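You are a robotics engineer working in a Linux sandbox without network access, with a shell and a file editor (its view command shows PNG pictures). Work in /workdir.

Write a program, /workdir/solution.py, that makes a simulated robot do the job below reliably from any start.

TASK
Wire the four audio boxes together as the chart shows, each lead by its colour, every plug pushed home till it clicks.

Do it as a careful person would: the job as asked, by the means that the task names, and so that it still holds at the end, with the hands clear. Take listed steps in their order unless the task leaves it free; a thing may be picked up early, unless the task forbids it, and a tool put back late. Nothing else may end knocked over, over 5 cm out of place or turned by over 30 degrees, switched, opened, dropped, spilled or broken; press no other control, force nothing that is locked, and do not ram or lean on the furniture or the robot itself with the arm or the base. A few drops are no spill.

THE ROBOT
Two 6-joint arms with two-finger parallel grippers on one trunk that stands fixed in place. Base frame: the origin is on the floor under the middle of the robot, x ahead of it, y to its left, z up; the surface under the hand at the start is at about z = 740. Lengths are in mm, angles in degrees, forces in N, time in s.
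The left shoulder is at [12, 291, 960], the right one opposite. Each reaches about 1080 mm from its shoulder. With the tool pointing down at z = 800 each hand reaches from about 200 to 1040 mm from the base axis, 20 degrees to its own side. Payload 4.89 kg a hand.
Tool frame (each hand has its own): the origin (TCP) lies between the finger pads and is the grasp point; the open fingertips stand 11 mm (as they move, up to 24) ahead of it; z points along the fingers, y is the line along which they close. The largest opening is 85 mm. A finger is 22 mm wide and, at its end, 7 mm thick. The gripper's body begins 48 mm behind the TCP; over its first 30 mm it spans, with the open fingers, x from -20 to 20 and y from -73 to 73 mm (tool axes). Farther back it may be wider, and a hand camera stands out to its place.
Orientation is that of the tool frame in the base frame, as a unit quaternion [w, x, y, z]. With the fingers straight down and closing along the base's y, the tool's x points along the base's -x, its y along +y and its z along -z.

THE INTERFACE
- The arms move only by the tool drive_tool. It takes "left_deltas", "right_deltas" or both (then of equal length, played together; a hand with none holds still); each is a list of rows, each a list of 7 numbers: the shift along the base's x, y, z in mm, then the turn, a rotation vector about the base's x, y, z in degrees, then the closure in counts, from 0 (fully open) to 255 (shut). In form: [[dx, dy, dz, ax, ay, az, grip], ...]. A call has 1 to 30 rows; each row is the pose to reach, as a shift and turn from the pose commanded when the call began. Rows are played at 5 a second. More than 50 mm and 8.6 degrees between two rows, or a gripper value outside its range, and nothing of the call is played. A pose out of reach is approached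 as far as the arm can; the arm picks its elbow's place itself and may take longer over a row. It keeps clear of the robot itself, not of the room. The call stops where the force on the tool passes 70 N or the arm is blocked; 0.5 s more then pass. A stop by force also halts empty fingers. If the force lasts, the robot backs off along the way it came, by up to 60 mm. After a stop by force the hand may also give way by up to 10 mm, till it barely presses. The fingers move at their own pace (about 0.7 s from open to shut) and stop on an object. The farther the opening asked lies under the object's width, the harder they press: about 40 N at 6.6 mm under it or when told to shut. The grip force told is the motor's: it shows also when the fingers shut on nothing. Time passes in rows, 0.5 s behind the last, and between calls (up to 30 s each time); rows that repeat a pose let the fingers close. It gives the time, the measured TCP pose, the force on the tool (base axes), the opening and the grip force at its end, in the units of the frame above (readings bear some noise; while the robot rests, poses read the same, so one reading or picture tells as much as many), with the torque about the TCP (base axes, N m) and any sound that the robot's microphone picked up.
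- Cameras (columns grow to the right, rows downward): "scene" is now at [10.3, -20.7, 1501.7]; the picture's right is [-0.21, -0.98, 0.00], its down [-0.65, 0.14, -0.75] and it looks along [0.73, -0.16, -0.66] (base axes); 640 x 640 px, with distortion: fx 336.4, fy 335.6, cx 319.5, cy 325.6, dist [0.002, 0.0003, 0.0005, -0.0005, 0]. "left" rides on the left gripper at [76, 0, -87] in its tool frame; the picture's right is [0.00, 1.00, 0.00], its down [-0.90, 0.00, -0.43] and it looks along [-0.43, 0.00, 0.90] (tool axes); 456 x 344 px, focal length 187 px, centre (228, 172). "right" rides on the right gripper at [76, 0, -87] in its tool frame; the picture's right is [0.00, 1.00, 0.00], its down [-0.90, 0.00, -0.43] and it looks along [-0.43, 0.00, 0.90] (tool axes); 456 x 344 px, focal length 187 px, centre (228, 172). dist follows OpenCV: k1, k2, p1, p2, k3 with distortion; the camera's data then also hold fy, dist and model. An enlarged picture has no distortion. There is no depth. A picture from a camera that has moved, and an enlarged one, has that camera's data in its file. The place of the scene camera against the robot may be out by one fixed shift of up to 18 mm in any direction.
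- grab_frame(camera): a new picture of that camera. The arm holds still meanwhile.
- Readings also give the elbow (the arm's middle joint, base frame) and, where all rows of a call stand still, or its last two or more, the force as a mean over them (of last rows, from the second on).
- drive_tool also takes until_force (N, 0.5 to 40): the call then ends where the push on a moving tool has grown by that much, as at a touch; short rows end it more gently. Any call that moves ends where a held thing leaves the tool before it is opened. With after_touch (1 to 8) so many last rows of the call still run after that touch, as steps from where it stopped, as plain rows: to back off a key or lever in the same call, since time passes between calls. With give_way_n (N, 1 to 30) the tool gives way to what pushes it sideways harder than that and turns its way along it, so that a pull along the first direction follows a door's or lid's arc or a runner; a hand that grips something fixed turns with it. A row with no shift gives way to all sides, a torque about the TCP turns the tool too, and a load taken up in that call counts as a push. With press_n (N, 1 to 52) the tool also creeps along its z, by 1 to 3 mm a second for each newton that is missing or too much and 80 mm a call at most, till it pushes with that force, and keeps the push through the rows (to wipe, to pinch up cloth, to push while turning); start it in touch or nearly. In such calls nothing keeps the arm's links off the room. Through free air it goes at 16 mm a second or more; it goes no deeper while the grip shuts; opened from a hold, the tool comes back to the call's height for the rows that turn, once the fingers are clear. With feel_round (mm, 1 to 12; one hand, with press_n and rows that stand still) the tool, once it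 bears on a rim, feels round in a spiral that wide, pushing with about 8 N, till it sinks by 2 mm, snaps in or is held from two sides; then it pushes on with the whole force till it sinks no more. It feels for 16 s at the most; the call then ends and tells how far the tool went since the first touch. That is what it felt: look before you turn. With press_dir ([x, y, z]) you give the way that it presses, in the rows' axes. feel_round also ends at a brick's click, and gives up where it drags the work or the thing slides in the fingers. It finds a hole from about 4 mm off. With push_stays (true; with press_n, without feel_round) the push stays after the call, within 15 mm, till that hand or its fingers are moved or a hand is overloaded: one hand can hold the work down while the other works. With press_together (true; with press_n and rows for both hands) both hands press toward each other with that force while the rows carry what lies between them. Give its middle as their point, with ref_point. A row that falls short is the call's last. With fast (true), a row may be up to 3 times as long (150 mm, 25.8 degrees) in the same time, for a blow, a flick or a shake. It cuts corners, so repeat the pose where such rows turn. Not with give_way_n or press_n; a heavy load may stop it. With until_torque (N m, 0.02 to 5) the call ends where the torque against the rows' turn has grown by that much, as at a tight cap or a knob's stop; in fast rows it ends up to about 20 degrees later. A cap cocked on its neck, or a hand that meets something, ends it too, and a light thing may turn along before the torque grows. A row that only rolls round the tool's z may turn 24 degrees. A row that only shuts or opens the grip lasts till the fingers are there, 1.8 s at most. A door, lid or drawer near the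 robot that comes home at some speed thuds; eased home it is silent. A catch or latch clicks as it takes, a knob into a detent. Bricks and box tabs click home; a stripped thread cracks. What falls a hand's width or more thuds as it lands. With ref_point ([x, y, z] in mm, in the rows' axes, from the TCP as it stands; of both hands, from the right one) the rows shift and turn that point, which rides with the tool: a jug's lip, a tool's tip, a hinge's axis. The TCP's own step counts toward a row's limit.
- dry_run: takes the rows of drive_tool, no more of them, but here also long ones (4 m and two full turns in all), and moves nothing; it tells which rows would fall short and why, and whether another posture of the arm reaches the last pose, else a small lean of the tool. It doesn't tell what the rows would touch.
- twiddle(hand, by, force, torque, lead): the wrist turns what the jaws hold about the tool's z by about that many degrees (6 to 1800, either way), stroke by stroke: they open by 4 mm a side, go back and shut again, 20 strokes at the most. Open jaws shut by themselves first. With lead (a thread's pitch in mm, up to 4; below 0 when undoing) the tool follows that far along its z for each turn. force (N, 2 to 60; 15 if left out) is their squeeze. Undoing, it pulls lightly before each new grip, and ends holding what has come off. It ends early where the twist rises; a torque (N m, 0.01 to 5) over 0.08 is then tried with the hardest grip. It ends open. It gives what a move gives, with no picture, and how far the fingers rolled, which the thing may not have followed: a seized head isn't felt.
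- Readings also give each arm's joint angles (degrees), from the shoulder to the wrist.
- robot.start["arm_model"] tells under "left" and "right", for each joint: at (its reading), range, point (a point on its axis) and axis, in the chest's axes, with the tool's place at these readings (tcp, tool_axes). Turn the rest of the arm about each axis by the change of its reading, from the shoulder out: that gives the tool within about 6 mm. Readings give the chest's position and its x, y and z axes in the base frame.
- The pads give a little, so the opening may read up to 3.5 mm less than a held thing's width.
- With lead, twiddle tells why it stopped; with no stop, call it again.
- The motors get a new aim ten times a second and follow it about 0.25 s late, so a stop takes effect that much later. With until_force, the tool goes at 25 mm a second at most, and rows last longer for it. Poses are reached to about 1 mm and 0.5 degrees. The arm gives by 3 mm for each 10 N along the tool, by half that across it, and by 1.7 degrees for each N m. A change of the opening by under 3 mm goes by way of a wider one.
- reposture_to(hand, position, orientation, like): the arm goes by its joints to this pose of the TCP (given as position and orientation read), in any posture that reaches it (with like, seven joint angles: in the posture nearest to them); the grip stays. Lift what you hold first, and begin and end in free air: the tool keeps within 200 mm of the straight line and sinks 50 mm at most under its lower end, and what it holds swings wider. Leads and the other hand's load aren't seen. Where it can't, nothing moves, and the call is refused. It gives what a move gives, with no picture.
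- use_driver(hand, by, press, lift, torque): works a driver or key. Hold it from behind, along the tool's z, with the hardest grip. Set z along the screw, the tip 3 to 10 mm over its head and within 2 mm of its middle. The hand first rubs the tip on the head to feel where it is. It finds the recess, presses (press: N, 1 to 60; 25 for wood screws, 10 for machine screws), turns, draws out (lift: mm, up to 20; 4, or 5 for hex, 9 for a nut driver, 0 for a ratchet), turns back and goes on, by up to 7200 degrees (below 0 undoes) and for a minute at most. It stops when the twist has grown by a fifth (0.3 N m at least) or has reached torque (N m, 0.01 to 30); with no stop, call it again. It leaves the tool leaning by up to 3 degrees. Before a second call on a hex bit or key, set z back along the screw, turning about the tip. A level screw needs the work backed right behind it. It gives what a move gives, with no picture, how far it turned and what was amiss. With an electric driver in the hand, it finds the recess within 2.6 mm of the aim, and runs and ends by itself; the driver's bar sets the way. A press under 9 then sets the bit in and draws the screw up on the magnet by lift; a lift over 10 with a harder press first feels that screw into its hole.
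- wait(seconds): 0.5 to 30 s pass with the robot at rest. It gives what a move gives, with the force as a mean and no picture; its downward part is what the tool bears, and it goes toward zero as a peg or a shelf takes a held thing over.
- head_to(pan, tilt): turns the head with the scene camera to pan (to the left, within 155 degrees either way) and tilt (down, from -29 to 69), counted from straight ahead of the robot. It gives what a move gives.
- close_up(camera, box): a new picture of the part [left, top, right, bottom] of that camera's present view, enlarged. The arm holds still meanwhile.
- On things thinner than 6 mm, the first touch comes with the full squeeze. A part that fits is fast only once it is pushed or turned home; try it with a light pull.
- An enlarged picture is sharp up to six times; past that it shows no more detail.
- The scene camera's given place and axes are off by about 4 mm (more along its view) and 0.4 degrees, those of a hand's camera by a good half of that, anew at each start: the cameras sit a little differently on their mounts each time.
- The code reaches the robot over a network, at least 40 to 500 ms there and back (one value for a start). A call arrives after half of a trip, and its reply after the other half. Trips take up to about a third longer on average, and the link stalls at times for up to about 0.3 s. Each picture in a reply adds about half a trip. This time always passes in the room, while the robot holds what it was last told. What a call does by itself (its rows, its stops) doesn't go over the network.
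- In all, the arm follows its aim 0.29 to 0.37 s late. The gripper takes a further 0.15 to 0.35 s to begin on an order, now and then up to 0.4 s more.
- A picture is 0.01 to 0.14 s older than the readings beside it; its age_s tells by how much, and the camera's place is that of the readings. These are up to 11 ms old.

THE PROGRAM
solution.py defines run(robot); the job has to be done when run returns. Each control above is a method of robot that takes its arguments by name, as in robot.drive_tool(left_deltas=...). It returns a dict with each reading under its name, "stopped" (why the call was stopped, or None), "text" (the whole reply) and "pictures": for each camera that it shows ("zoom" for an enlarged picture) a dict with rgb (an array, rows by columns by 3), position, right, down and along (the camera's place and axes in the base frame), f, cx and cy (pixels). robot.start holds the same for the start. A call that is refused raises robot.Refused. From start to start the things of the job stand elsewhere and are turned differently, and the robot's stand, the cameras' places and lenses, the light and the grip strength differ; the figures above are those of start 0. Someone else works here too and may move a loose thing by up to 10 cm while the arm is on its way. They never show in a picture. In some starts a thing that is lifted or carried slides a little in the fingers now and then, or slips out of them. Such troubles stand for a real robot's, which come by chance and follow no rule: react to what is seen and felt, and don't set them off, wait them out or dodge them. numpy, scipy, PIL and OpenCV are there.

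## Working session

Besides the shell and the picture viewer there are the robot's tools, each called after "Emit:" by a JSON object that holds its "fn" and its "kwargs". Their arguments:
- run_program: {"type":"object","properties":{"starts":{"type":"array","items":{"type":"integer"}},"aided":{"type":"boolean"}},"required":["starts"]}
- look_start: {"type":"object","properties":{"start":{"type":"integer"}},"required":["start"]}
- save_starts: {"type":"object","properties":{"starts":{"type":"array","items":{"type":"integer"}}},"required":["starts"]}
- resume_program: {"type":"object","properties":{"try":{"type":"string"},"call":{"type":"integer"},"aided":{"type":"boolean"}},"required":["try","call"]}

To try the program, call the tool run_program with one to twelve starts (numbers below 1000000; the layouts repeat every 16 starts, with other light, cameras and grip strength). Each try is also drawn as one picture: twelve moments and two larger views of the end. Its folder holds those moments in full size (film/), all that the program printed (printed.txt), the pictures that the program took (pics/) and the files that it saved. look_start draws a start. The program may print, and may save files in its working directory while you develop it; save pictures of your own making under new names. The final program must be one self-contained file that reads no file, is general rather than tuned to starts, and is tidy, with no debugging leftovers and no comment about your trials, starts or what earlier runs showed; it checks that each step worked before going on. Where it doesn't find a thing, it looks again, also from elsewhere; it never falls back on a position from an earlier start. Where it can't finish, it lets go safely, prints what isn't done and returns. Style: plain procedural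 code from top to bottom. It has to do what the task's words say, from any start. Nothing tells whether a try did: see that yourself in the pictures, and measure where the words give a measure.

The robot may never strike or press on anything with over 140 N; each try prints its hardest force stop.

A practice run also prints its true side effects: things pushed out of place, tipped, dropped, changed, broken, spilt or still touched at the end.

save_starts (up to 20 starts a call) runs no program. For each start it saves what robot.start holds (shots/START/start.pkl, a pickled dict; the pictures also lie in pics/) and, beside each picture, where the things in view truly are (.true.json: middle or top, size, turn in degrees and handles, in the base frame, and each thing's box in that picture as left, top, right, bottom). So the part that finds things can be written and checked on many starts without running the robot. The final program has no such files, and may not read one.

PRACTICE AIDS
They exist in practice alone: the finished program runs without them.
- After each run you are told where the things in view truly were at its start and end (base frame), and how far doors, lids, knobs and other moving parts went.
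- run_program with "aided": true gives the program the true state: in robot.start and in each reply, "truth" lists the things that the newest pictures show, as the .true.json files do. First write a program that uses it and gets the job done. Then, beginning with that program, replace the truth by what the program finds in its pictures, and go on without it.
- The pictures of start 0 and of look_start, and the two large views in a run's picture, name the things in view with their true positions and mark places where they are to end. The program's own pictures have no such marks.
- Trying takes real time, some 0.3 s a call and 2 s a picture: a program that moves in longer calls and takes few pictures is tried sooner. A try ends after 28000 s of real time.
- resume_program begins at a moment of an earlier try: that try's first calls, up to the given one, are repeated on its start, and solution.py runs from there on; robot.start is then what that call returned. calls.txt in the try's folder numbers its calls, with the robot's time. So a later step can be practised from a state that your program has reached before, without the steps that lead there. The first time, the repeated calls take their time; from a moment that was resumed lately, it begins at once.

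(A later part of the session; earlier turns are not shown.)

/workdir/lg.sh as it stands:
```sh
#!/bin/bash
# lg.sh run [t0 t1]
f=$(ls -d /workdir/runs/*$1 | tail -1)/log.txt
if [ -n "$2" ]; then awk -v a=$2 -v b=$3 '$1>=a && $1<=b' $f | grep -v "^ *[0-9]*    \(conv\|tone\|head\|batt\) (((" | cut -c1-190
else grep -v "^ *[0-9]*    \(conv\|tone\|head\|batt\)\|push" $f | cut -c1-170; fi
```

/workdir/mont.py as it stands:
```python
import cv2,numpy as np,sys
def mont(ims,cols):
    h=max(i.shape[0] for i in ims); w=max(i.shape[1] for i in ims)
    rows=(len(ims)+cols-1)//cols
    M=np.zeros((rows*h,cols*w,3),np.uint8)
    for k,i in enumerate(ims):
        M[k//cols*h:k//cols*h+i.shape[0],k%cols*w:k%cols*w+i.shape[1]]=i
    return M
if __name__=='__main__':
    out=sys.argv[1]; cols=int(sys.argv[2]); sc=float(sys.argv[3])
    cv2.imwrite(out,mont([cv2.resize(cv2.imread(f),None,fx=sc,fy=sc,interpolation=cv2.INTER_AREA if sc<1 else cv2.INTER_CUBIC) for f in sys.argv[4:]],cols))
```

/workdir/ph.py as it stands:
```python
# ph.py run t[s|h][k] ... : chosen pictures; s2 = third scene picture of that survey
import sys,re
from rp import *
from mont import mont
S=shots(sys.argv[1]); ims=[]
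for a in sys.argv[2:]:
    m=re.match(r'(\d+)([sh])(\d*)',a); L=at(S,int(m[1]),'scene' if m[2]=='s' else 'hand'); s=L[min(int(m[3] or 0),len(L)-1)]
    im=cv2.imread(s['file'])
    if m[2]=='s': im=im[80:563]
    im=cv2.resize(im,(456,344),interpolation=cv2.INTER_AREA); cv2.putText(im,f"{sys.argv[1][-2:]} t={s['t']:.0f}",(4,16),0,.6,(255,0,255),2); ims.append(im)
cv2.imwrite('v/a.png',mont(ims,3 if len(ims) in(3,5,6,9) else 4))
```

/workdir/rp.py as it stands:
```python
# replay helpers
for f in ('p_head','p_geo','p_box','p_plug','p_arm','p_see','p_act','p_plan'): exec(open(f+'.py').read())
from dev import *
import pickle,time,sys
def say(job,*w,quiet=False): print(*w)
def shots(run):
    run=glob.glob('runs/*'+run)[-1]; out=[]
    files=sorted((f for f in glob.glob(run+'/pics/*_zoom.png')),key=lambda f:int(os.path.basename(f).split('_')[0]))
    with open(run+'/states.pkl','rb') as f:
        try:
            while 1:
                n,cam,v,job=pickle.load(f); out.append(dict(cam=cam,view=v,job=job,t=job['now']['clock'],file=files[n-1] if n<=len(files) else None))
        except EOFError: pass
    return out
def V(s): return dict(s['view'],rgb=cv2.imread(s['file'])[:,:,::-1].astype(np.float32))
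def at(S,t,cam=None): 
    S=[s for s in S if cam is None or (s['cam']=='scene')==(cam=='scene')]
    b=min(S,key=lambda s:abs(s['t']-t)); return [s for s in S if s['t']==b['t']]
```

```bash
cd /workdir && for s in 55 56 49; do echo == $s; ./lg.sh 011_start$s | grep -v "calview\|^ *[0-9]* box\|  box\| in \|  held\|order\|survey" | cut -c1-140; done
```

```text
== 55
  29 cal right [ 0.09  0.08  0.05 -1.73  1.67  2.65] 765.88 {'head': ([ 658.5, -406.8,  -44.8]), 'tone': ([ 798.8, -282.9,  -45. ])} 0.08 10
  34 cal scene [ 0.03 -0.21  0.08 -8.81  3.49  8.81] 0.03
  57 cal left [ 0.03  0.28  0.03 -2.82 -1.31 -6.79] 765.98 {'head': ([ 657.8, -406.3,  -44.9]), 'tone': ([ 798.4, -282.3,  -45. ])} 0.07 9 [
  64 white s,d,yaw -82 139 17 -> ('converter', 0) ['right', 22, 10, 732, 7] 
  78   look [-0.1  0.7 -0.1] z 6.9 dyaw -1 tilt 3 sc 2.05 fit 1.0
  86   grip [ 0.  0. 24.  0.] short 0.2 w 12.9
 111   home True [-0.1  0.1  0.7] 9
 121   ends [30. 30.  1.] [73. 73.  3.]
 121 white s,d,yaw -50 112 -59 -> ('tone control', 0) ['right', 22, 0, 723, 7] 
 134   look [-0.   0.9  0. ] z 7.0 dyaw 0 tilt -1 sc 2.05 fit 0.88
 141   grip [ 0.  0. 24.  0.] short 0.0 w 13.0
 163   home True [ 1.  -0.3  0.8] 9
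 173 white s,d,yaw 95 158 11 -> ('tone control', 2) ['right', 22, 0, 590, 7] 
 187   look [ 0.6  0.5 -0.3] z 6.7 dyaw 1 tilt 3 sc 2.05 fit 0.98
 194   grip [ 0.  0. 24.  0.] short 1.2 w 12.7
 220   home True [-0.6 -0.1 -0.1] 13
 229 white s,d,yaw 134 127 -63 -> ('headphone amp', 0) ['right', 22, 0, 552, 7] 
 238   look [-0.1  2.   0.7] z 7.7 dyaw -1 tilt 2 sc 2.05 fit 0.94
 246   grip [ 0.  0. 24.  0.] short -2.5 w 13.4
 267   home True [0.1 0.  0.4] 7
 275 red s,d,yaw -234 91 -11 -> ('converter', 1) ['left', 35, 0, 784, 8] 
 288   look [ 1.   0.7 -1.6] z 5.4 dyaw -2 tilt 1 sc 2.04 fit 0.9
 296   grip [ 0.  0. 24.  0.] short 1.5 w 12.6
 319   home True [ 1.   0.6 -0.5] 11
 329   ends [30. 30.  4.] [73. 73.  7.]
 329 red s,d,yaw -179 44 31 -> ('tone control', 1) ['right', 22, 0, 743, -14] 
 340   look [-0.1  1.3 -0. ] z 7.0 dyaw 4 tilt 3 sc 1.81 fit 0.8
 340   blocked False [230.5  -5.   20.4   1.5] -13.3
 350   draw 5 [-50.   9.  -2.] [-55.  -6.   0.] short 0.4 w 2.7
 363   ends [30.  4. 28.] [71.  6. 69.]
 363 red s,d,yaw -98 44 -3 -> ('tone control', 1) ['right', 35, 0, 665, -3] 
 374   look [ 0.1  0.6 -2.2] z 4.8 dyaw -3 tilt 2 sc 2.05 fit 0.86
 381   grip [ 1.2 -3.  24.   0. ] short 1.2 w 13.0
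 404   home True [0.8 0.2 0.5] 11
 413 yellow s,d,yaw 308 158 13 -> ('headphone amp', 2) ['right', 22, 0, 391, 7] 
 423   look [ 1.3 -0.8 -1.3] z 4.7 dyaw 0 tilt 4 sc 2.05 fit 0.98
 430   grip [ 0.  0. 22.  0.] short 1.0 w 11.3
 452   home True [1.1 1.4 0.1] 14
 461   ends [ 2. 12. 18.] [ 5. 26. 39.]
 461 yellow s,d,yaw 362 134 -19 -> ('battery', 1) ['right', 22, 0, 307, 7] 
 471   look [ 0.8 -1.2 -1.4] z 4.6 dyaw -1 tilt 5 sc 2.05 fit 0.98
 479   grip [ 0.  0. 22.  0.] short 2.0 w 11.2
 499   home True [ 0.6  0.7 -0.1] 11
 507 red s,d,yaw 3 92 1 -> ('tone control', 3) ['right', 22, 0, 575, 7] 
 517   look [ 1.  -1.6 -0.6] z 6.4 dyaw -2 tilt 5 sc 2.0 fit 0.8
 525   grip [27.1 -5.  20.4  1.5] short -0.3 w 13.0
 539    stop: row 7 (right hand): the force on the tool changed by as much as was asked; the  {'until_force': 8}
 561   felt [4.  3.5 1.7] False clock: 561.4
left_position: [478.7, 383.3, 1102.6]
left_orientation: [-0.001, -0.001, 1.0, 0.0]
left_force: [-0.5, 0.6, -0.4]
left_mean force: [-0.07, 0.03, -0.01]
left_wrist_torque: [0.02, 0.0, 0.05]
left_grip_width: 22.7
left_finger_force: 0.1
left_joint angles: [-13.5, -12.5, 0.0, 106.9, 94.3, 90.1, -13.5]
left_elbow: [-28.9, 396.0, 1376.5]
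right_position: [736.8, -265.1, 790.7]
right_orientati
 567   home False [-23.4   3.3  -0.6] 27
 593 red s,d,yaw -2 87 13 -> ('tone control', 3) ['right', 22, 0, 572, 7] 
 602   look [-0.1  0.7 -1.9] z 5.1 dyaw -1 tilt 3 sc 2.05 fit 0.86
 602   blocked True [ 0.  0. 24.  0.] 26.3
 610    stop: row 8 (right hand): the force on the tool changed by as much as was asked; the  {'until_force': 5}
 610    touch [-1.7 -0.3 -0.2]
 612   draw 1 [-26.  17.  -2.] [-21.  14.  -0.] short 0.0 w 3.2
 623 red s,d,yaw -2 107 23 -> ('tone control', 3) ['right', 22, 0, 558, 7] 
 633   look [-1.2  0.9 -1.2] z 5.8 dyaw -1 tilt 3 sc 2.05 fit 0.86
 640   grip [ 0.  0. 24.  0.] short 0.4 w 13.0
 663   home True [-0.2  0.3  0.7] 15
 672 red s,d,yaw 66 44 5 -> ('headphone amp', 1) ['right', 35, 0, 500, 3] 
 681   look [ 0.2 -0.5 -1.6] z 5.4 dyaw 0 tilt 2 sc 1.65 fit 1.0
 689   grip [ 3.3  2.  20.4  0. ] short 0.3 w 13.4
 724   home True [ 0.2 -0.4 -0.1] 15
 733 yellow s,d,yaw 253 42 13 -> ('battery', 0) ['right', 29, 0, 353, 2] 
 742   look [-0.8 -0.   0.5] z 6.5 dyaw 2 tilt 2 sc 1.85 fit 1.0
 750   grip [ 0.  0. 22.  0.] short -2.0 w 11.2
 769   home True [0.5 0.8 0.3] 10
 777 yellow s,d,yaw 211 54 13 -> ('tone control', 4) ['right', 22, 0, 526, -14] 
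 786   look [-0.2 -0.   0.5] z 6.5 dyaw 0 tilt -1 sc 1.75 fit 0.84
 786   blocked False [234.3   2.   18.4   1.5] -13.2
 796   draw 139 [-43.  27.  -1.] [-15.  53.  -0.] short 3.0 w 0.0
 803 yellow s,d,yaw 201 54 15 -> ('tone control', 4) ['right', 29, 0, 513, -11] 
 813   look [-1.6  1.   0.6] z 6.6 dyaw 0 tilt 2 sc 1.86 fit 1.0
 813   blocked False [122.1  -5.   18.4   0. ] -7.9
 823   draw 1 [-27.  16.  -1.] [-8. 24. -0.] short 0.2 w 5.6
 833 yellow s,d,yaw 184 75 25 -> ('tone control', 4) ['right', 35, 0, 505, 2] 
 842   look [ 0.3 -0.8 -0.5] z 5.5 dyaw 0 tilt 1 sc 1.53 fit 0.84
 850   grip [32.7 -5.  22.   0. ] short -1.0 w 11.2
 872   home True [-0.2  1.1 -0.9] 10
 881 troubles [0, 0, 0, 1, 0, 0, 2, 0, 2, 0, 0, 0]
== 56
  31 cal right [-0.48 -0.21 -0.16 -0.23  1.48 -2.53] 766.64 {'head': ([ 695.5, -301.3,  -48.8]), 'tone': ([ 820.9, -164.2,  -42.5])} 0.07 6 
  37 cal scene [ 0.18  0.17  0.14 14.72  8.02  9.  ] 0.04
  61 cal left [-0.29  0.   -0.21 -1.49  0.76 -2.21] 766.68 {'head': ([ 696.5, -301.6,  -48.7]), 'tone': ([ 821.4, -163.8,  -42.2])} 0.11 8 [
  67 white s,d,yaw 108 108 0 -> ('tone control', 2) ['right', 22, 0, 650, 7] 
  81   look [ 0.1 -0.5 -0.8] z 6.2 dyaw 0 tilt 3 sc 2.05 fit 1.0
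  89   grip [ 0.  0. 24.  0.] short -0.6 w 13.0
 114   home True [-1.1  0.2  0.5] 8
 124   ends [30.  4. 30.] [70.  6. 73.]
 124 white s,d,yaw 141 73 -40 -> ('headphone amp', 0) ['right', 22, 0, 585, 7] 
 135   look [-0.7  1.4  1.1] z 8.1 dyaw -1 tilt 2 sc 2.05 fit 1.0
 143   grip [21.9  2.  20.4  1.5] short 0.2 w 13.5
 165   home True [ 0.4  0.1 -0.1] 10
 175 red s,d,yaw -156 124 -8 -> ('tone control', 1) ['left', 22, 0, 758, 7] 
 189   look [ 0.8  0.5 -2.6] z 4.4 dyaw -1 tilt 3 sc 2.05 fit 0.78
 197   grip [ 0.  0. 24.  0.] short 0.2 w 13.1
 222   home True [-1.1  0.2  0.2] 8
 232   ends [30.  2. 30.] [73.  5. 73.]
 232 red s,d,yaw -192 106 56 -> ('converter', 1) ['left', 35, 0, 757, 8] 
 244   look [-1.2  0.8 -2.6] z 4.4 dyaw 2 tilt 3 sc 2.05 fit 0.78
 252   grip [ 0.  0. 24.  0.] short -0.1 w 12.9
 275   home True [ 1.8 -0.3 -0. ] 11
 286 white s,d,yaw -105 92 -2 -> ('tone control', 0) ['right', 22, 0, 748, 7] 
 298   look [-1.4  1.  -0.6] z 6.4 dyaw 0 tilt 3 sc 2.05 fit 1.0
 306   grip [ 0.  0. 24.  0.] short -1.2 w 12.9
 329   home True [0.  0.1 0.8] 13
 388 white s,d,yaw -40 45 6 -> ('converter', 0) ['left', 35, 0, 768, -12] 
 393   look [-0.8  2.   0.3] z 7.3 dyaw 1 tilt 1 sc 1.09 fit 0.76
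 393   blocked False [530.5  -5.   24.    0. ] -6.4
 404   draw 4 [-41.  31.  -2.] [-55.  44.  -0.] short 0.3 w 2.5
 418 white s,d,yaw -18 93 -12 -> ('converter', 0) ['left', 35, 0, 768, 8] 
 427   look [-1.2  1.3 -0. ] z 7.0 dyaw 1 tilt 1 sc 2.0 fit 1.0
 427   blocked False [72.7 -5.  20.4  1.5] 30.5
 438   draw 4 [-27.  39.  -2.] [ 8. 39. -0.] short 0.5 w 2.4
 450 white s,d,yaw -25 102 -22 -> ('converter', 0) ['left', 35, 0, 768, 8] 
 459   look [-0.7  0.3 -0.1] z 6.9 dyaw 0 tilt 2 sc 2.05 fit 1.0
 467   grip [ 7.8 -5.  20.4  0. ] short 0.6 w 13.0
 493   home True [-0.7  0.3  0.4] 8
 503 yellow s,d,yaw 331 33 -20 -> ('headphone amp', 2) ['right', 22, 0, 456, 7] 
 513   look [ 0.4  0.1 -1.5] z 4.5 dyaw -1 tilt 5 sc 2.01 fit 1.0
 521   grip [ 0.  0. 22.  0.] short 0.5 w 11.4
 543   home True [ 0.9 -0.2 -0.3] 10
 552   ends [ 5. 30. 30.] [10. 56. 57.]
 552 yellow s,d,yaw 371 51 -28 -> ('battery', 1) ['right', 22, 0, 352, 7] 
 564   look [ 1.1 -1.9 -1. ] z 5.0 dyaw -1 tilt 4 sc 2.05 fit 1.0
 572   grip [ 0.  0. 22.  0.] short 0.0 w 11.3
 591   home True [ 0.7 -0.3  0.2] 10
 599 red s,d,yaw -4 114 2 -> ('tone control', 3) ['right', 22, 0, 640, 7] 
 609   look [-0.5  0.9 -2. ] z 5.0 dyaw 0 tilt 3 sc 2.05 fit 0.8
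 617   grip [ 1.4  0.  20.4  0. ] short 1.1 w 12.8
 640   home True [-1.8 -0.1 -0.3] 8
 650 red s,d,yaw 67 65 0 -> ('headphone amp', 1) ['right', 22, 0, 591, 6] 
 660   look [-1.8  1.9 -1. ] z 6.0 dyaw 3 tilt 4 sc 2.03 fit 0.74
 668   grip [ 0.  0. 24.  0.] short -0.3 w 14.1
 693   home True [ 0.1 -0.1 -0.1] 12
 703 yellow s,d,yaw 236 117 -78 -> ('battery', 0) ['right', 22, 0, 554, 7] 
 713   look [-0.7 -1.3  0.4] z 6.4 dyaw 0 tilt 3 sc 2.03 fit 0.96
 719    stop: row 7 (right hand): the force on the tool changed by as much as was asked; the  {'until_force': 5}
 719    touch [1.7 1.6 4. ]
 719   grip [34.4 -5.  18.4  1.5] short 4.5 w 18.4
 728 yellow s,d,yaw 212 63 -70 -> ('tone control', 4) ['right', 15, 0, 596, 0] 
 738   look [-0.4 -1.   0.4] z 6.4 dyaw 0 tilt 3 sc 2.05 fit 0.82
 738   blocked True [ 5.1 -3.  18.4  0. ] -0.2
 747    stop: row 7 (right hand): the force on the tool changed by as much as was asked; the  {'until_force': 5}
 747    touch [ 0.7 -0.6  3. ]
 749   draw 99 [16. 36. -1.] [-8. 24. -0.] short 2.9 w 1.6
 752    stop: row 3 (right hand): the force on the tool changed by as much as was asked; the  {'until_force': 3.5}
 761 yellow s,d,yaw 238 117 -80 -> ('battery', 0) ['right', 22, 0, 555, 7] 
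 772   look [-1.2 -1.2  0.6] z 6.6 dyaw 1 tilt 3 sc 2.04 fit 0.96
 777    stop: row 7 (right hand): the force on the tool changed by as much as was asked; the  {'until_force': 5}
 777    touch [1.7 1.4 4.1]
 777   grip [39.7 -5.  18.4  1.5] short 4.6 w 18.5
 786 yellow s,d,yaw 209 63 -66 -> ('tone control', 4) ['right', 15, 0, 596, -3] 
 796   look [-0.7 -4.4  0.9] z 6.9 dyaw -3 tilt 3 sc 1.87 fit 0.54
 796   blocked True [ 6.5 -3.  18.4  0. ] -0.3
 805    stop: row 7 (right hand): the force on the tool changed by as much as was asked; the  {'until_force': 5}
 805    touch [-0.   0.1  2.7]
 807   draw 119 [15. 36. -1.] [-9. 23. -0.] short 2.7 w 1.2
 810    stop: row 3 (right hand): the force on the tool changed by as much as was asked; the  {'until_force': 3.5}
 819 yellow s,d,yaw 206 60 -66 -> ('tone control', 4) ['right', 15, 0, 596, -5] 
 830   look [-0.8 -1.7 -0.4] z 5.6 dyaw 0 tilt -1 sc 1.6 fit 0.84
 838   grip [28.5  2.  18.4  0. ] short 0.2 w 11.5
 860   home True [0.5 0.2 0.1] 11
 870 yellow s,d,yaw 236 117 -86 -> ('battery', 0) ['right', 22, 0, 564, 7] 
 881   look [-2.4 -0.3  1.6] z 7.6 dyaw 6 tilt -6 sc 1.9 fit 0.96
 887    stop: row 7 (right hand): the force on the tool changed by as much as was asked; the  {'until_force': 5}
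 887    touch [0.6 1.  2.5]
 887   grip [39.9 -5.  18.4  1.5] short 2.7 w 17.9
 896 yellow s,d,yaw 236 118 -86 -> ('battery', 0) ['right', 22, 0, 564, 7] 
 907   look [-0.2 -0.8  0.4] z 6.4 dyaw -2 tilt 3 sc 1.98 fit 0.96
 907   blocked True [37.4 -5.  18.4  1.5] 36.9
 918   draw 1 [21. 23. -1.] [ 9. 24. -0.] short -0.5 w 4.1
 931 yellow s,d,yaw 215 126 -86 -> ('battery', 0) ['right', 22, 0, 581, 7] 
 943   look [-0.7 -0.2 -0.1] z 5.9 dyaw -2 tilt 2 sc 1.65 fit 1.0
 951   grip [ 0.  0. 22.  0.] short 0.3 w 11.4
 975   home True [ 1.4  0.4 -0.1] 12
 984 troubles [2, 0, 0, 0, 0, 0, 0, 0, 2, 4, 0, 0]
== 49
  23 cal right [-0.01 -0.04  0.14  1.41  2.49 -4.1 ] 767.21 {'head': ([ 664.9, -346.8,  -44.9]), 'tone': ([ 799.2, -212.6,  -45.1])} 0.06 6 
  28 cal scene [-0.08 -0.21  0.26 -1.49 11.77 -1.65] 0.06
  46 cal left [-0.15 -0.27  0.3   1.42 -2.8   0.67] 767.36 {'head': ([ 664.6, -345.9,  -45.3]), 'tone': ([ 799.8, -212.7,  -45.3])} 0.1 8 [0
  52 white s,d,yaw 92 133 -9 -> ('tone control', 2) ['right', 22, 0, 613, 7] 
  65   look [-0.   0.1 -1.1] z 5.9 dyaw 1 tilt 4 sc 2.05 fit 1.0
  72   grip [ 0.  0. 24.  0.] short -0.6 w 12.9
  94   home True [-0.2  0.3  0.3] 15
 103   ends [15.  6.  1.] [43. 28.  6.]
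 103 white s,d,yaw 134 127 -45 -> ('headphone amp', 0) ['right', 22, 0, 548, 7] 
 113   look [-1.6  2.2 -0.6] z 6.4 dyaw -1 tilt 3 sc 2.05 fit 0.92
 120   grip [34.6  2.  20.4  1.5] short 0.7 w 12.9
 141   home True [ 0.3 -0.5 -0.5] 13
 149 yellow s,d,yaw 287 70 9 -> ('headphone amp', 2) ['right', 22, 0, 408, 7] 
 159   look [ 0.3 -0.7 -2.1] z 3.9 dyaw 0 tilt 4 sc 2.05 fit 0.9
 166   grip [ 0.  0. 22.  0.] short 1.0 w 11.0
 182   home True [ 1.   0.5 -0.3] 11
 190   ends [ 4. 30. 30.] [ 9. 59. 70.]
 190 yellow s,d,yaw 331 60 -17 -> ('battery', 1) ['right', 22, 0, 337, 7] 
 199   look [-0.2 -1.5 -2.3] z 3.7 dyaw -2 tilt 5 sc 2.05 fit 0.84
 206   grip [ 0.  0. 22.  0.] short -0.5 w 11.2
 221   home True [0.7 0.7 0. ] 11
 229 red s,d,yaw -4 113 -9 -> ('tone control', 3) ['right', 22, 0, 610, 7] 
 239   look [-0.3  0.3 -1.8] z 5.2 dyaw 0 tilt 4 sc 2.05 fit 0.82
 246   grip [ 3.   2.  20.4  0. ] short -0.0 w 13.8
 265   home True [-0.1 -0.2  0.1] 8
 273   ends [30. 30.  3.] [73. 73.  4.]
 273 red s,d,yaw 67 128 -35 -> ('headphone amp', 1) ['right', 22, 0, 592, 7] 
 282   look [ 0.3 -1.5 -1.6] z 5.4 dyaw -1 tilt -1 sc 1.97 fit 0.62
 289   grip [33.   2.  20.4  1.5] short 0.5 w 12.8
 312   home True [ 0.5 -0.   0.4] 13
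 320 white s,d,yaw -29 88 83 -> ('converter', 0) ['right', 22, 10, 758, 5] 
 330   look [-1.6  0.7  0. ] z 7.0 dyaw -1 tilt 3 sc 2.05 fit 0.96
 337   grip [ 0.  0. 24.  0.] short 0.6 w 13.1
 361   home True [1.2 0.6 0.2] 10
 370 white s,d,yaw 7 167 175 -> ('tone control', 0) ['right', 22, 0, 681, 7] 
 383   look [-2.   2.6  0.8] z 7.8 dyaw -5 tilt -3 sc 2.05 fit 0.98
 389   grip [ 0.  0. 24.  0.] short -0.2 w 14.0
 411   home True [ 1.1  0.6 -0.1] 9
 420 yellow s,d,yaw 178 59 -3 -> ('battery', 0) ['right', 35, 0, 428, 2] 
 427   look [ 0.8  0.7 -0.7] z 5.3 dyaw -1 tilt 2 sc 1.93 fit 1.0
 433   grip [ 0.  0. 22.  0.] short 0.9 w 11.0
 453   home True [0.5 0.2 0.4] 11
 504 yellow s,d,yaw 133 48 29 -> ('tone control', 4) ['right', 15, 0, 560, -10] 
 508   look [-1.   0.5  0.6] z 6.6 dyaw 2 tilt -2 sc 1.53 fit 0.72
 508   blocked False [380.3   2.   18.4   1.5] -8.3
 517   draw 4 [-46.  11.  -1.] [-54.  10.  -0.] short -1.2 w 3.4
 528 yellow s,d,yaw 161 96 37 -> ('tone control', 4) ['right', 22, 0, 547, 7] 
 536   look [ 0.7  0.2 -0.9] z 5.1 dyaw 1 tilt 4 sc 2.05 fit 0.96
 543   grip [ 0.  0. 22.  0.] short -0.6 w 11.1
 572   home True [ 0.9  0.3 -0.3] 10
 580 red s,d,yaw -238 91 1 -> ('converter', 1) ['left', 35, 0, 753, 8] 
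 588   look [ 1.9  2.  -2.2] z 4.8 dyaw -2 tilt 2 sc 2.05 fit 0.92
 596   grip [ 0.  0. 24.  0.] short 1.0 w 12.8
 615   home True [-1.4  0.4  0.6] 8
 624 red s,d,yaw -195 40 49 -> ('tone control', 1) ['right', 35, 0, 722, -12] 
 634   look [-1.8  0.4 -0.8] z 6.2 dyaw 1 tilt 2 sc 1.2 fit 0.8
 634   blocked False [608.4  -5.   20.4   0. ] -6.3
 643   draw 7 [-67.  -4.  -2.] [-66. -23.   0.] short -0.6 w 2.5
 656 red s,d,yaw -130 41 19 -> ('tone control', 1) ['right', 35, 0, 692, 4] 
 665   look [ 0.2  1.3 -1.2] z 5.8 dyaw -2 tilt 1 sc 1.48 fit 0.84
 665   blocked False [301.9  -5.   20.4   1.5] 5.7
 674   draw 1 [-27.  14.  -2.] [-22.  12.  -0.] short 0.4 w 0.2
 682 red s,d,yaw -133 42 23 -> ('tone control', 1) ['right', 35, 0, 688, 2] 
 690   look [ 2.1  0.5 -0.6] z 6.4 dyaw -2 tilt -7 sc 1.48 fit 0.64
 690   blocked False [300.5  -5.   20.4   1.5] 2.9
 700   draw 1 [-28.  12.  -2.] [-36.  17.  -0.] short -0.7 w 6.5
 711 red s,d,yaw -104 62 -7 -> ('tone control', 1) ['right', 22, 0, 720, 7] 
 720   look [ 0.6  1.2 -1. ] z 6.0 dyaw 1 tilt 5 sc 2.05 fit 0.88
 727   grip [ 0.  0. 24.  0.] short -0.9 w 12.8
 731    stop: row 6 (right hand): the force on the tool changed by as much as was asked; the  {'until_force': 3.5}
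 741 red s,d,yaw -102 66 -11 -> ('tone control', 1) ['right', 22, 0, 720, 7] 
 751   look [ 2.5  0.3 -2. ] z 5.0 dyaw -1 tilt 4 sc 2.05 fit 0.88
 758   grip [ 0.  0. 24.  0.] short -1.2 w 13.2
 763    stop: row 2 (right hand): the force on the tool changed by as much as was asked; the  {'until_force': 3.5}
 776 red s,d,yaw -102 64 -11 -> ('tone control', 1) ['right', 22, 0, 721, 7] 
 785   look [ 1.7  0.7 -1.9] z 5.1 dyaw -1 tilt 3 sc 2.05 fit 0.72
 792   grip [ 0.  0. 24.  0.] short -0.1 w 12.8
 798    stop: row 3 (right hand): the force on the tool changed by as much as was asked; the  {'until_force': 3.5}
 811 red s,d,yaw -102 62 -13 -> ('tone control', 1) ['right', 22, 0, 723, 7] 
 821   look [ 0.3  1.6 -1.5] z 5.5 dyaw 1 tilt 3 sc 2.05 fit 0.86
 821   blocked True [ 0.  0. 24.  0.] 9.0
 830   draw 1 [-17.  26.  -2.] [-14.  21.  -0.] short 0.2 w 2.3
 840 red s,d,yaw -96 71 -25 -> ('tone control', 1) ['right', 22, 0, 740, 7] 
 850   look [ 1.   1.4 -2.5] z 4.5 dyaw -1 tilt 3 sc 2.05 fit 0.88
 857   grip [ 0.  0. 24.  0.] short -1.1 w 12.7
 878   home True [ 0.  -0.   0.7] 13
 886 troubles [0, 0, 0, 7, 0, 0, 0, 0, 1, 0, 0, 0]
```

```bash
cd /workdir && ls runs/011_start62 runs/011_start62/film; ./lg.sh 011_start62 380 430; grep -n "" runs/011_start62/calls.txt | awk '$2>=390 && $2<=415' | cut -c1-220
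```

```text
runs/011_start62:
calls.txt
film
film.png
log.txt
pics
printed.txt
solution.py
states.pkl

runs/011_start62/film:
00_0s.png
01_23s.png
02_63s.png
03_89s.png
04_127s.png
05_169s.png
06_235s.png
07_295s.png
08_426s.png
09_530s.png
10_695s.png
11_746s.png
 381   box (([-0.5,  0.3, -0.3]), ([0. , 0. , 0.2, 0. , 0.3]))
 381   held [0.5 0.4 1. ] [-0. -0. -1.] 1.0 1
 385   in 2.8 [-1.5, 3.2, 0.2]
 385    push 0.0 [-2.  3.  0.] 3
 386    push 1.6 [-3.  6.  1.] 6
 388    push 3.3 [-7.  9.  1.] 11
 389    push 7.2 [-6.  9.  0.] 11
 389   home True [ 0.5  0.5 -0.2] 11
 397    tone (([ 0.5, -0.3,  0.3]), ([1. , 1. , 0.4, 0.5, 0.6]))
 397    head (([ 0., -0.,  0.]), ([0. , 0.5, 0.6]))
 397    conv (([0.1, 0. , 0. ]), ([1., 1.]))
 397    batt (([ 0., -0., -0.]), ([1. , 0.6]))
 397 survey 7 [('r', 2.0), ('r', 2.0), ('w', 2.0), ('w', 2.0), ('y', 1.8)]
 397 yellow s,d,yaw 243 72 -38 -> ('battery', 0) ['right', 22, 0, 378, 7] 
 404   look [-0.7 -1.4 -0. ] z 6.0 dyaw 1 tilt 3 sc 1.98 fit 0.86
 410    stop: row 1 (right hand): the force on the tool passed its limit at 70 N (the reading {}
 410   grip [22.6  0.  18.4  0. ] short -0.4 w 3.0
 417    tone (([-0.1, -0.1, -0. ]), ([1. , 1. , 0.4, 0.5, 0.6]))
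 417    head (([-0. ,  0.1, -0. ]), ([0. , 0.4, 0.6]))
 417    conv (([0., 0., 0.]), ([1., 1.]))
 417    batt (([-0. ,  0.1, -0. ]), ([1. , 0.6]))
 417 survey 7 [('r', 2.0), ('r', 2.0), ('w', 2.0), ('w', 2.0), ('y', 2.0)]
 417 yellow s,d,yaw 269 73 -48 -> ('battery', 0) ['right', 22, 0, 375, 7] 
 424   look [-0.5 -1.1 -1.5] z 4.5 dyaw 0 tilt 3 sc 2.05 fit 1.0
 424   blocked True [ 0.  0. 22.  0.] 37.2
240:240 391.8 s drive_tool
241:241 393.3 s drive_tool
242:242 397.0 s drive_tool
243:243 397.1 s close_up
244:244 397.3 s close_up
245:245 397.6 s close_up
246:246 397.8 s close_up
247:247 400.6 s dry_run
248:248 404.3 s drive_tool
249:249 404.4 s close_up
250:250 406.9 s drive_tool
251:251 409.0 s drive_tool
252:252 410.3 s drive_tool
253:253 411.8 s drive_tool
254:254 413.3 s drive_tool
```

```bash
cd /workdir && python ph.py 011_start62 397s3 404h 417s3 424h && cp v/a.png v/b.png && python ph.py 011_start49 624s1 656s1 711s1 720h 741s1 751h 776s1 811s1 840s1; cat runs/011_start62/printed.txt | tail -20
```

```text
All twelve plugs have clicked home.
```

View /workdir/v/b.png

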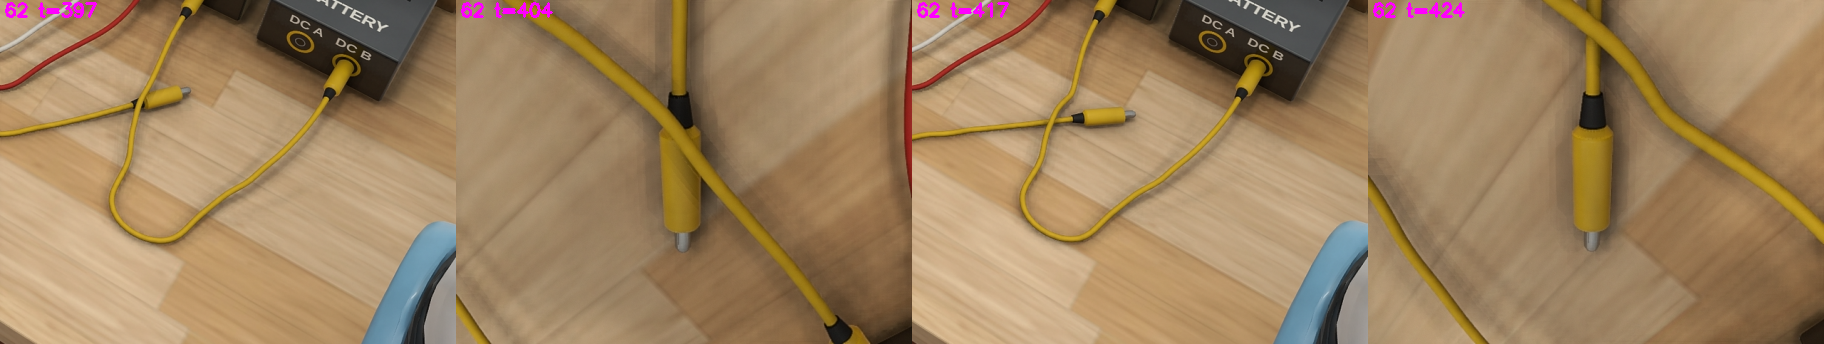

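View /workdir/v/a.png

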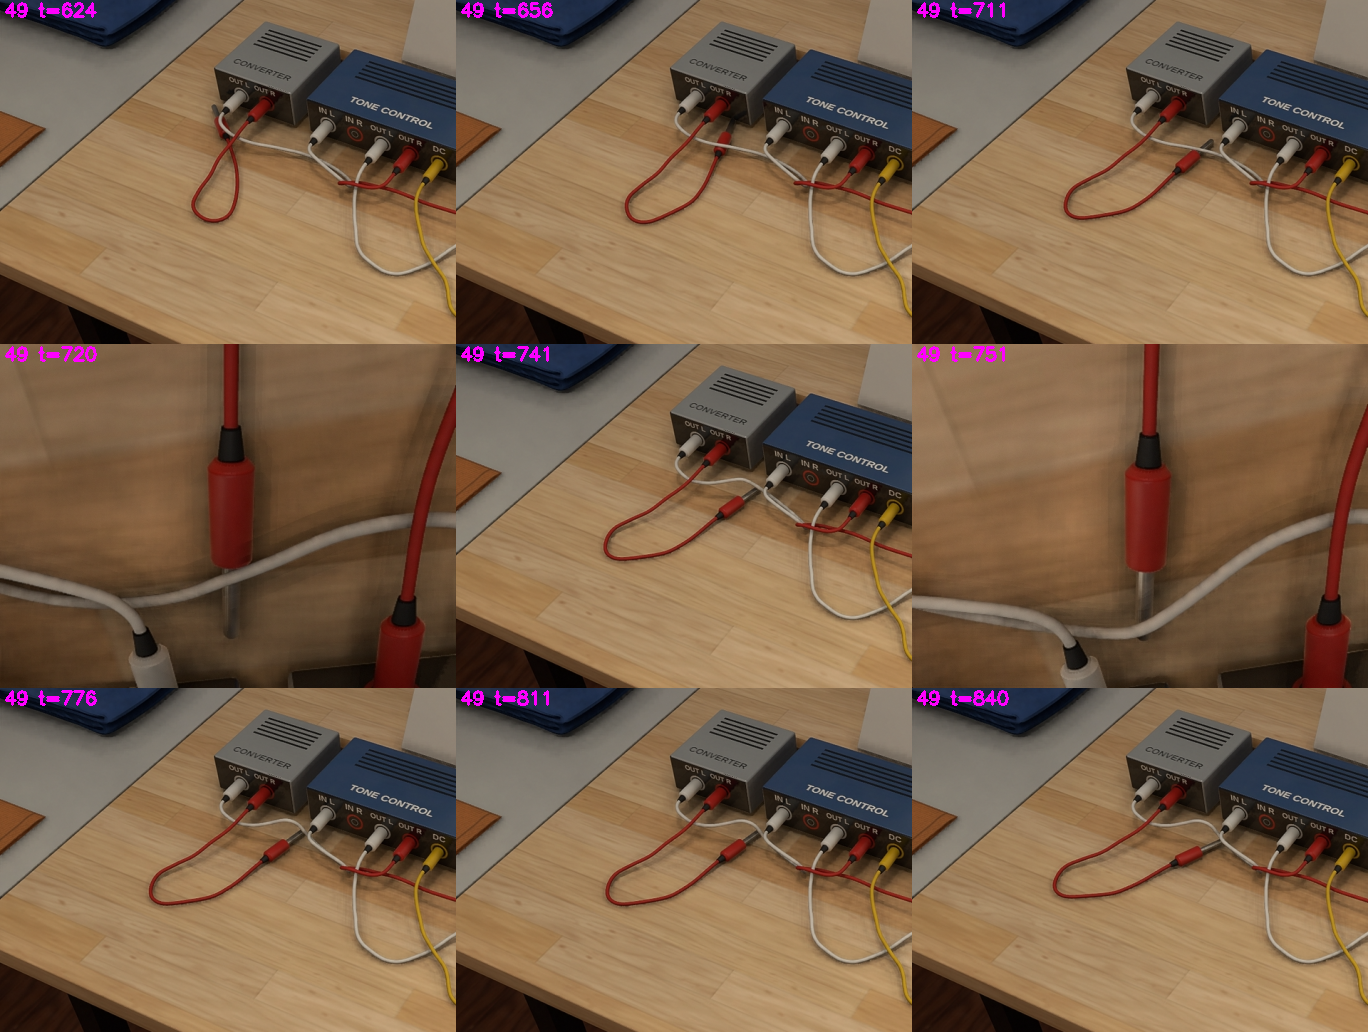

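```bash
cd /workdir && cat > st.py <<'E'
import sys,re,glob
for run in sorted(glob.glob('runs/'+sys.argv[1]+'*')):
    L=open(run+'/log.txt').read().split('\n'); cur=None
    for l in L:
        m=re.match(r' *(\d+) +grip \[ *([\d.]+) +(\S+) +(\S+) +(\S+) *\] short (\S+) w (\S+)',l)
        if m: cur=[run[-2:],m[1],float(m[2]),m[4],m[6],m[7],'']
        elif cur and 'stop:' in l: cur[-1]+='S'
        elif cur and 'home' in l: cur[-1]+='T' if 'True' in l else 'F'
        elif cur and 'survey' in l or cur and 'troubles' in l:
            if cur[2]>float(sys.argv[2]) or cur[-1]!='T': print(*cur)
            cur=None
E
python st.py 011 10 | sort -k3 -n; python ph.py 011_start59 $(./lg.sh 011_start59 | grep "draw\|grip" | tail -12 | awk '{print $1-7"h"}' | tr '\n' ' '); ./lg.sh 011_start59 | grep "draw\|grip\|s,d" | tail -24
```

```text
49 727 0.0 24. -0.9 12.8 S
49 758 0.0 24. -1.2 13.2 S
49 792 0.0 24. -0.1 12.8 S
57 240 0.0 24. 3.9 23.7 
57 261 0.0 24. 4.3 23.7 
57 312 0.0 24. -0.3 13.0 S
61 615 0.0 22. -1.0 11.4 ST
62 711 0.0 24. -0.8 14.0 ST
57 347 1.2 24. 0.7 12.8 S
57 443 3.3 20.4 0.7 13.2 SS
50 400 3.4 20.4 -0.4 12.8 ST
57 409 5.9 20.4 0.2 13.4 S
60 420 10.5 20.4 0.6 13.1 T
51 510 10.6 20.4 1.9 13.3 T
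52 512 11.2 20.4 0.7 12.9 T
62 148 12.1 20.4 1.6 12.7 T
59 556 12.8 20.4 10.0 19.9 
56 143 21.9 20.4 0.2 13.5 T
62 410 22.6 18.4 -0.4 3.0 
60 376 23.1 20.4 0.6 13.5 T
55 525 27.1 20.4 -0.3 13.0 SF
56 838 28.5 18.4 0.2 11.5 T
55 850 32.7 22. -1.0 11.2 T
49 289 33.0 20.4 0.5 12.8 T
52 205 33.9 18.4 2.3 3.4 
56 719 34.4 18.4 4.5 18.4 
49 120 34.6 20.4 0.7 12.9 T
56 777 39.7 18.4 4.6 18.5 
56 887 39.9 18.4 2.7 17.9 
59 450 71.8 20.4 9.4 20.6 
59 503 72.0 20.4 9.2 20.9 
59 397 79.0 20.4 9.8 20.1 
 203 red s,d,yaw -186 102 57 -> ('converter', 1) ['left', 22, 0, 740, 7] 
 221   grip [ 0.  0. 24.  0.] short -0.0 w 13.2
 248 white s,d,yaw -93 95 5 -> ('tone control', 0) ['right', 22, 0, 725, 7] 
 267   grip [ 0.  0. 24.  0.] short -0.1 w 12.6
 295 white s,d,yaw -31 71 -3 -> ('converter', 0) ['left', 22, 0, 751, 7] 
 312   draw 55 [-21.  23.  -2.] [-70.   7.   0.] short 2.6 w 2.3
 324 white s,d,yaw 36 116 -43 -> ('converter', 0) ['left', 22, 0, 751, 7] 
 341   draw 201 [-1. 43. -2.] [41. 37.  0.] short 0.2 w 3.5
 352 white s,d,yaw 1 107 -45 -> ('converter', 0) ['left', 22, 0, 751, 7] 
 374   draw 204 [ 1. 43. -4.] [31. 26.  0.] short 0.3 w 4.3
 385 white s,d,yaw -17 92 -27 -> ('converter', 0) ['left', 22, 0, 751, 7] 
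 397   grip [79.   2.  20.4  1.5] short 9.8 w 20.1
 404 white s,d,yaw -15 92 -27 -> ('converter', 0) ['left', 22, 0, 751, 7] 
 422   draw 203 [-12.  41.  -2.] [-54.  45.   0.] short 0.7 w 3.9
 438 white s,d,yaw 10 165 -59 -> ('converter', 0) ['left', 22, 0, 751, 7] 
 450   grip [71.8  2.  20.4  1.5] short 9.4 w 20.6
 458 white s,d,yaw 10 165 -59 -> ('converter', 0) ['left', 22, 0, 751, 7] 
 476   draw 128 [38. 85. -2.] [70.  3.  0.] short 0.5 w 3.0
 489 white s,d,yaw -32 155 -89 -> ('converter', 0) ['left', 22, 0, 751, 7] 
 503   grip [72.   2.  20.4  1.5] short 9.2 w 20.9
 511 white s,d,yaw -31 155 -87 -> ('converter', 0) ['left', 22, 0, 751, 7] 
 529   draw 306 [31. 35. -2.] [70.  5.  0.] short 2.0 w 3.3
 542 white s,d,yaw -36 127 -75 -> ('converter', 0) ['left', 22, 0, 751, 7] 
 556   grip [12.8  2.  20.4  1.5] short 10.0 w 19.9
```

View /workdir/v/a.png

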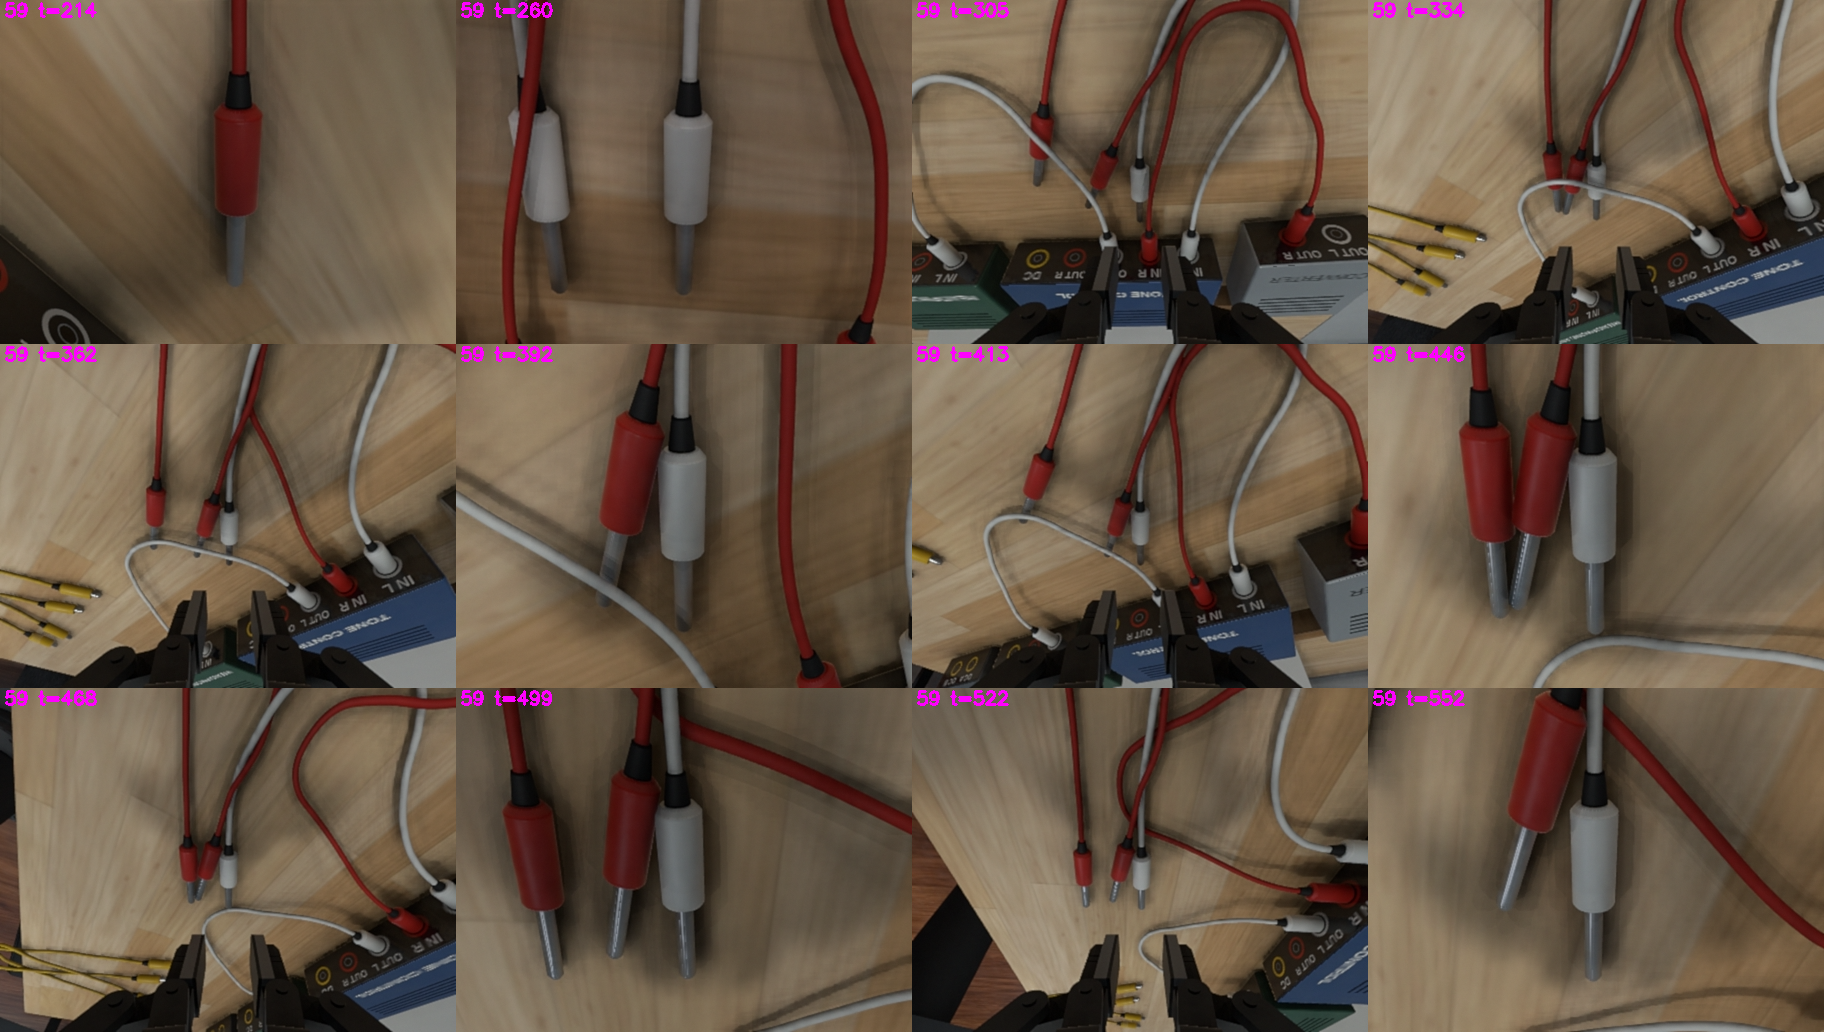

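```bash
cd /workdir && ./lg.sh 011_start57 215 350 | grep -v "   push" | cut -c1-150; python ph.py 011_start57 222s2 233h 246s2 254h 268s2 305h; ./lg.sh 011_start58 370 420 | cut -c1-150;  awk '$2>=405 && $2<=416' runs/011_start58/calls.txt
```

```text
 223    tone (([-22.5,  -2.9,   9.4]), ([1. , 1. , 0.4, 0.4, 1. ]))
 223    head (([-33. ,  24. ,   8.3]), ([0.5, 1. , 1. ]))
 223    conv (([-0. , -0.1, -0. ]), ([1., 1.]))
 223    batt (([-0.1, -0.1, -0. ]), ([1., 1.]))
 223 survey 3 [('r', 2.0), ('r', 2.0), ('w', 2.0), ('w', 2.0), ('y', 1.9), ('y', 1.9), ('y', 1.9), ('r', 1.8), ('y', 1.8)]
 223   ends [30. 30.  3.] [73. 73.  4.]
 223 red s,d,yaw 85 47 25 -> ('headphone amp', 1) ['right', 35, 0, 508, 0] 
 235   look [-1.1  0.3 -1.2] z 5.8 dyaw 1 tilt 2 sc 1.85 fit 0.9
 240    stop: row 7 (right hand): the force on the tool changed by as much as was asked; the  {'until_force': 5}
 240    touch [-1.8  0.9  3.4]
 240   grip [ 0.  0. 24.  0.] short 3.9 w 23.7
 246    tone (([-0.1,  0.1,  0. ]), ([1. , 1. , 0.4, 0.4, 1. ]))
 246    head (([-0., -0.,  0.]), ([0.5, 1. , 1. ]))
 246    conv (([ 0.,  0., -0.]), ([1., 1.]))
 246    batt (([ 0.1,  0.1, -0. ]), ([1., 1.]))
 246 survey 3 [('r', 2.0), ('r', 2.0), ('w', 2.0), ('w', 2.0), ('y', 1.9), ('y', 1.9), ('r', 1.8), ('y', 1.8), ('y', 1.8)]
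 246   ends [30. 30.  3.] [73. 73.  4.]
 246 red s,d,yaw 85 47 25 -> ('headphone amp', 1) ['right', 35, 0, 508, 0] 
 256   look [-0.8  0.3 -1.3] z 5.7 dyaw 1 tilt 2 sc 1.84 fit 0.96
 261    stop: row 6 (right hand): the force on the tool changed by as much as was asked; the  {'until_force': 5}
 261    touch [-1.7  0.5  4. ]
 261   grip [ 0.  0. 24.  0.] short 4.3 w 23.7
 268    tone (([ 0.1, -0.1, -0. ]), ([1. , 1. , 0.4, 0.4, 1. ]))
 268    head (([ 0.,  0., -0.]), ([0.5, 1. , 1. ]))
 268    conv (([-0.1,  0. ,  0. ]), ([1., 1.]))
 268    batt (([ 0.,  0., -0.]), ([1., 1.]))
 268 survey 3 [('r', 2.0), ('r', 2.0), ('w', 2.0), ('w', 2.0), ('y', 1.9), ('y', 1.9), ('r', 1.8), ('y', 1.8), ('y', 1.8)]
 268   ends [30. 30.  3.] [73. 73.  4.]
 268 red s,d,yaw 85 47 27 -> ('headphone amp', 1) ['right', 35, 0, 504, 1] 
 277   look [-0.   0.3 -1.4] z 5.6 dyaw -1 tilt 3 sc 1.84 fit 0.9
 277   blocked True [ 0.  0. 24.  0.] 1.3
 286   draw 1 [-29.  10.  -2.] [-24.   8.  -0.] short -0.1 w 6.1
 296    tone (([-0.,  0., -0.]), ([1. , 1. , 0.4, 0.4, 1. ]))
 296    head (([-0., -0.,  0.]), ([0.5, 1. , 1. ]))
 296    conv (([0.1, 0. , 0. ]), ([1., 1.]))
 296    batt (([-0., -0.,  0.]), ([1., 1.]))
 296 survey 3 [('r', 2.0), ('r', 2.0), ('w', 2.0), ('w', 2.0), ('y', 1.9), ('y', 1.9), ('r', 1.8), ('y', 1.8), ('y', 1.8)]
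 296   ends [30. 30.  3.] [73. 73.  4.]
 296 red s,d,yaw 100 56 19 -> ('headphone amp', 1) ['right', 35, 0, 499, 2] 
 306   look [-0.8  0.3 -1. ] z 6.0 dyaw 0 tilt 2 sc 1.89 fit 0.92
 312   grip [ 0.  0. 24.  0.] short -0.3 w 13.0
 318    stop: row 4 (right hand): the force on the tool changed by as much as was asked; the  {'until_force': 3.5}
 332    tone (([ 0.,  0., -0.]), ([1. , 1. , 0.4, 0.4, 1. ]))
 332    head (([-1. , -0.7,  0.6]), ([0.5, 1. , 1. ]))
 332    conv (([-0. , -0.1, -0. ]), ([1., 1.]))
 332    batt (([-0.1,  0. , -0. ]), ([1., 1.]))
 332 survey 3 [('r', 2.0), ('r', 2.0), ('w', 2.0), ('w', 2.0), ('y', 1.9), ('y', 1.9), ('r', 1.8), ('y', 1.8), ('y', 1.8)]
 332   ends [30. 30.  2.] [73. 73.  4.]
 332 red s,d,yaw 98 53 21 -> ('headphone amp', 1) ['right', 35, 0, 498, -2] 
 341   look [-0.5  0.1 -1. ] z 6.0 dyaw 0 tilt 2 sc 1.9 fit 0.92
 347   grip [ 1.2 -3.  24.   0. ] short 0.7 w 12.8
 373   look [ 0.4 -0.3 -0.4] z 6.6 dyaw -3 tilt 3 sc 2.05 fit 1.0
 381   grip [ 0.  0. 24.  0.] short 0.8 w 13.4
 391   box (([-0.7,  0.5, -0.1]), ([0.7, 0. ]))
 391   held [ 0.2 -0.3  1.1] [-0. -0. -0.] 1.0 1
 399   in 18.7 [-3.6, 2.6, 0.1]
 399    push 0.0 [-4.  3.  0.] 4
 400    push 1.3 [-8.  5. -0.] 9
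 401    push 3.8 [-5.  8.  0.] 10
 403    push 7.8 [-5.  8. -1.] 10
 404    push 10.6 [-6. 10. -1.] 11
 405    push 14.8 [-4.  9. -2.] 10
 405   home True [ 3.4  0.6 -0.4] 10
 413    tone (([-0., -0.,  0.]), ([0.2, 1. , 1. , 0.2, 0. ]))
 413    head None
 413    conv (([ 3.3, -2. , -0.7]), ([0.5, 1. ]))
 413    batt None
 413 survey 6 [('r', 2.0), ('w', 1.5), ('w', 1.4)]
 413 order [1, 2] 2.3
 413 red s,d,yaw -146 97 23 -> ('converter', 1) ['right', 35, 30, 749, 7] 
216 405.4 s drive_tool
217 406.6 s drive_tool
218 409.0 s drive_tool
219 410.8 s drive_tool
220 412.8 s drive_tool
221 413.1 s close_up
222 413.7 s close_up
223 414.2 s close_up
224 414.8 s close_up
225 415.5 s close_up
```

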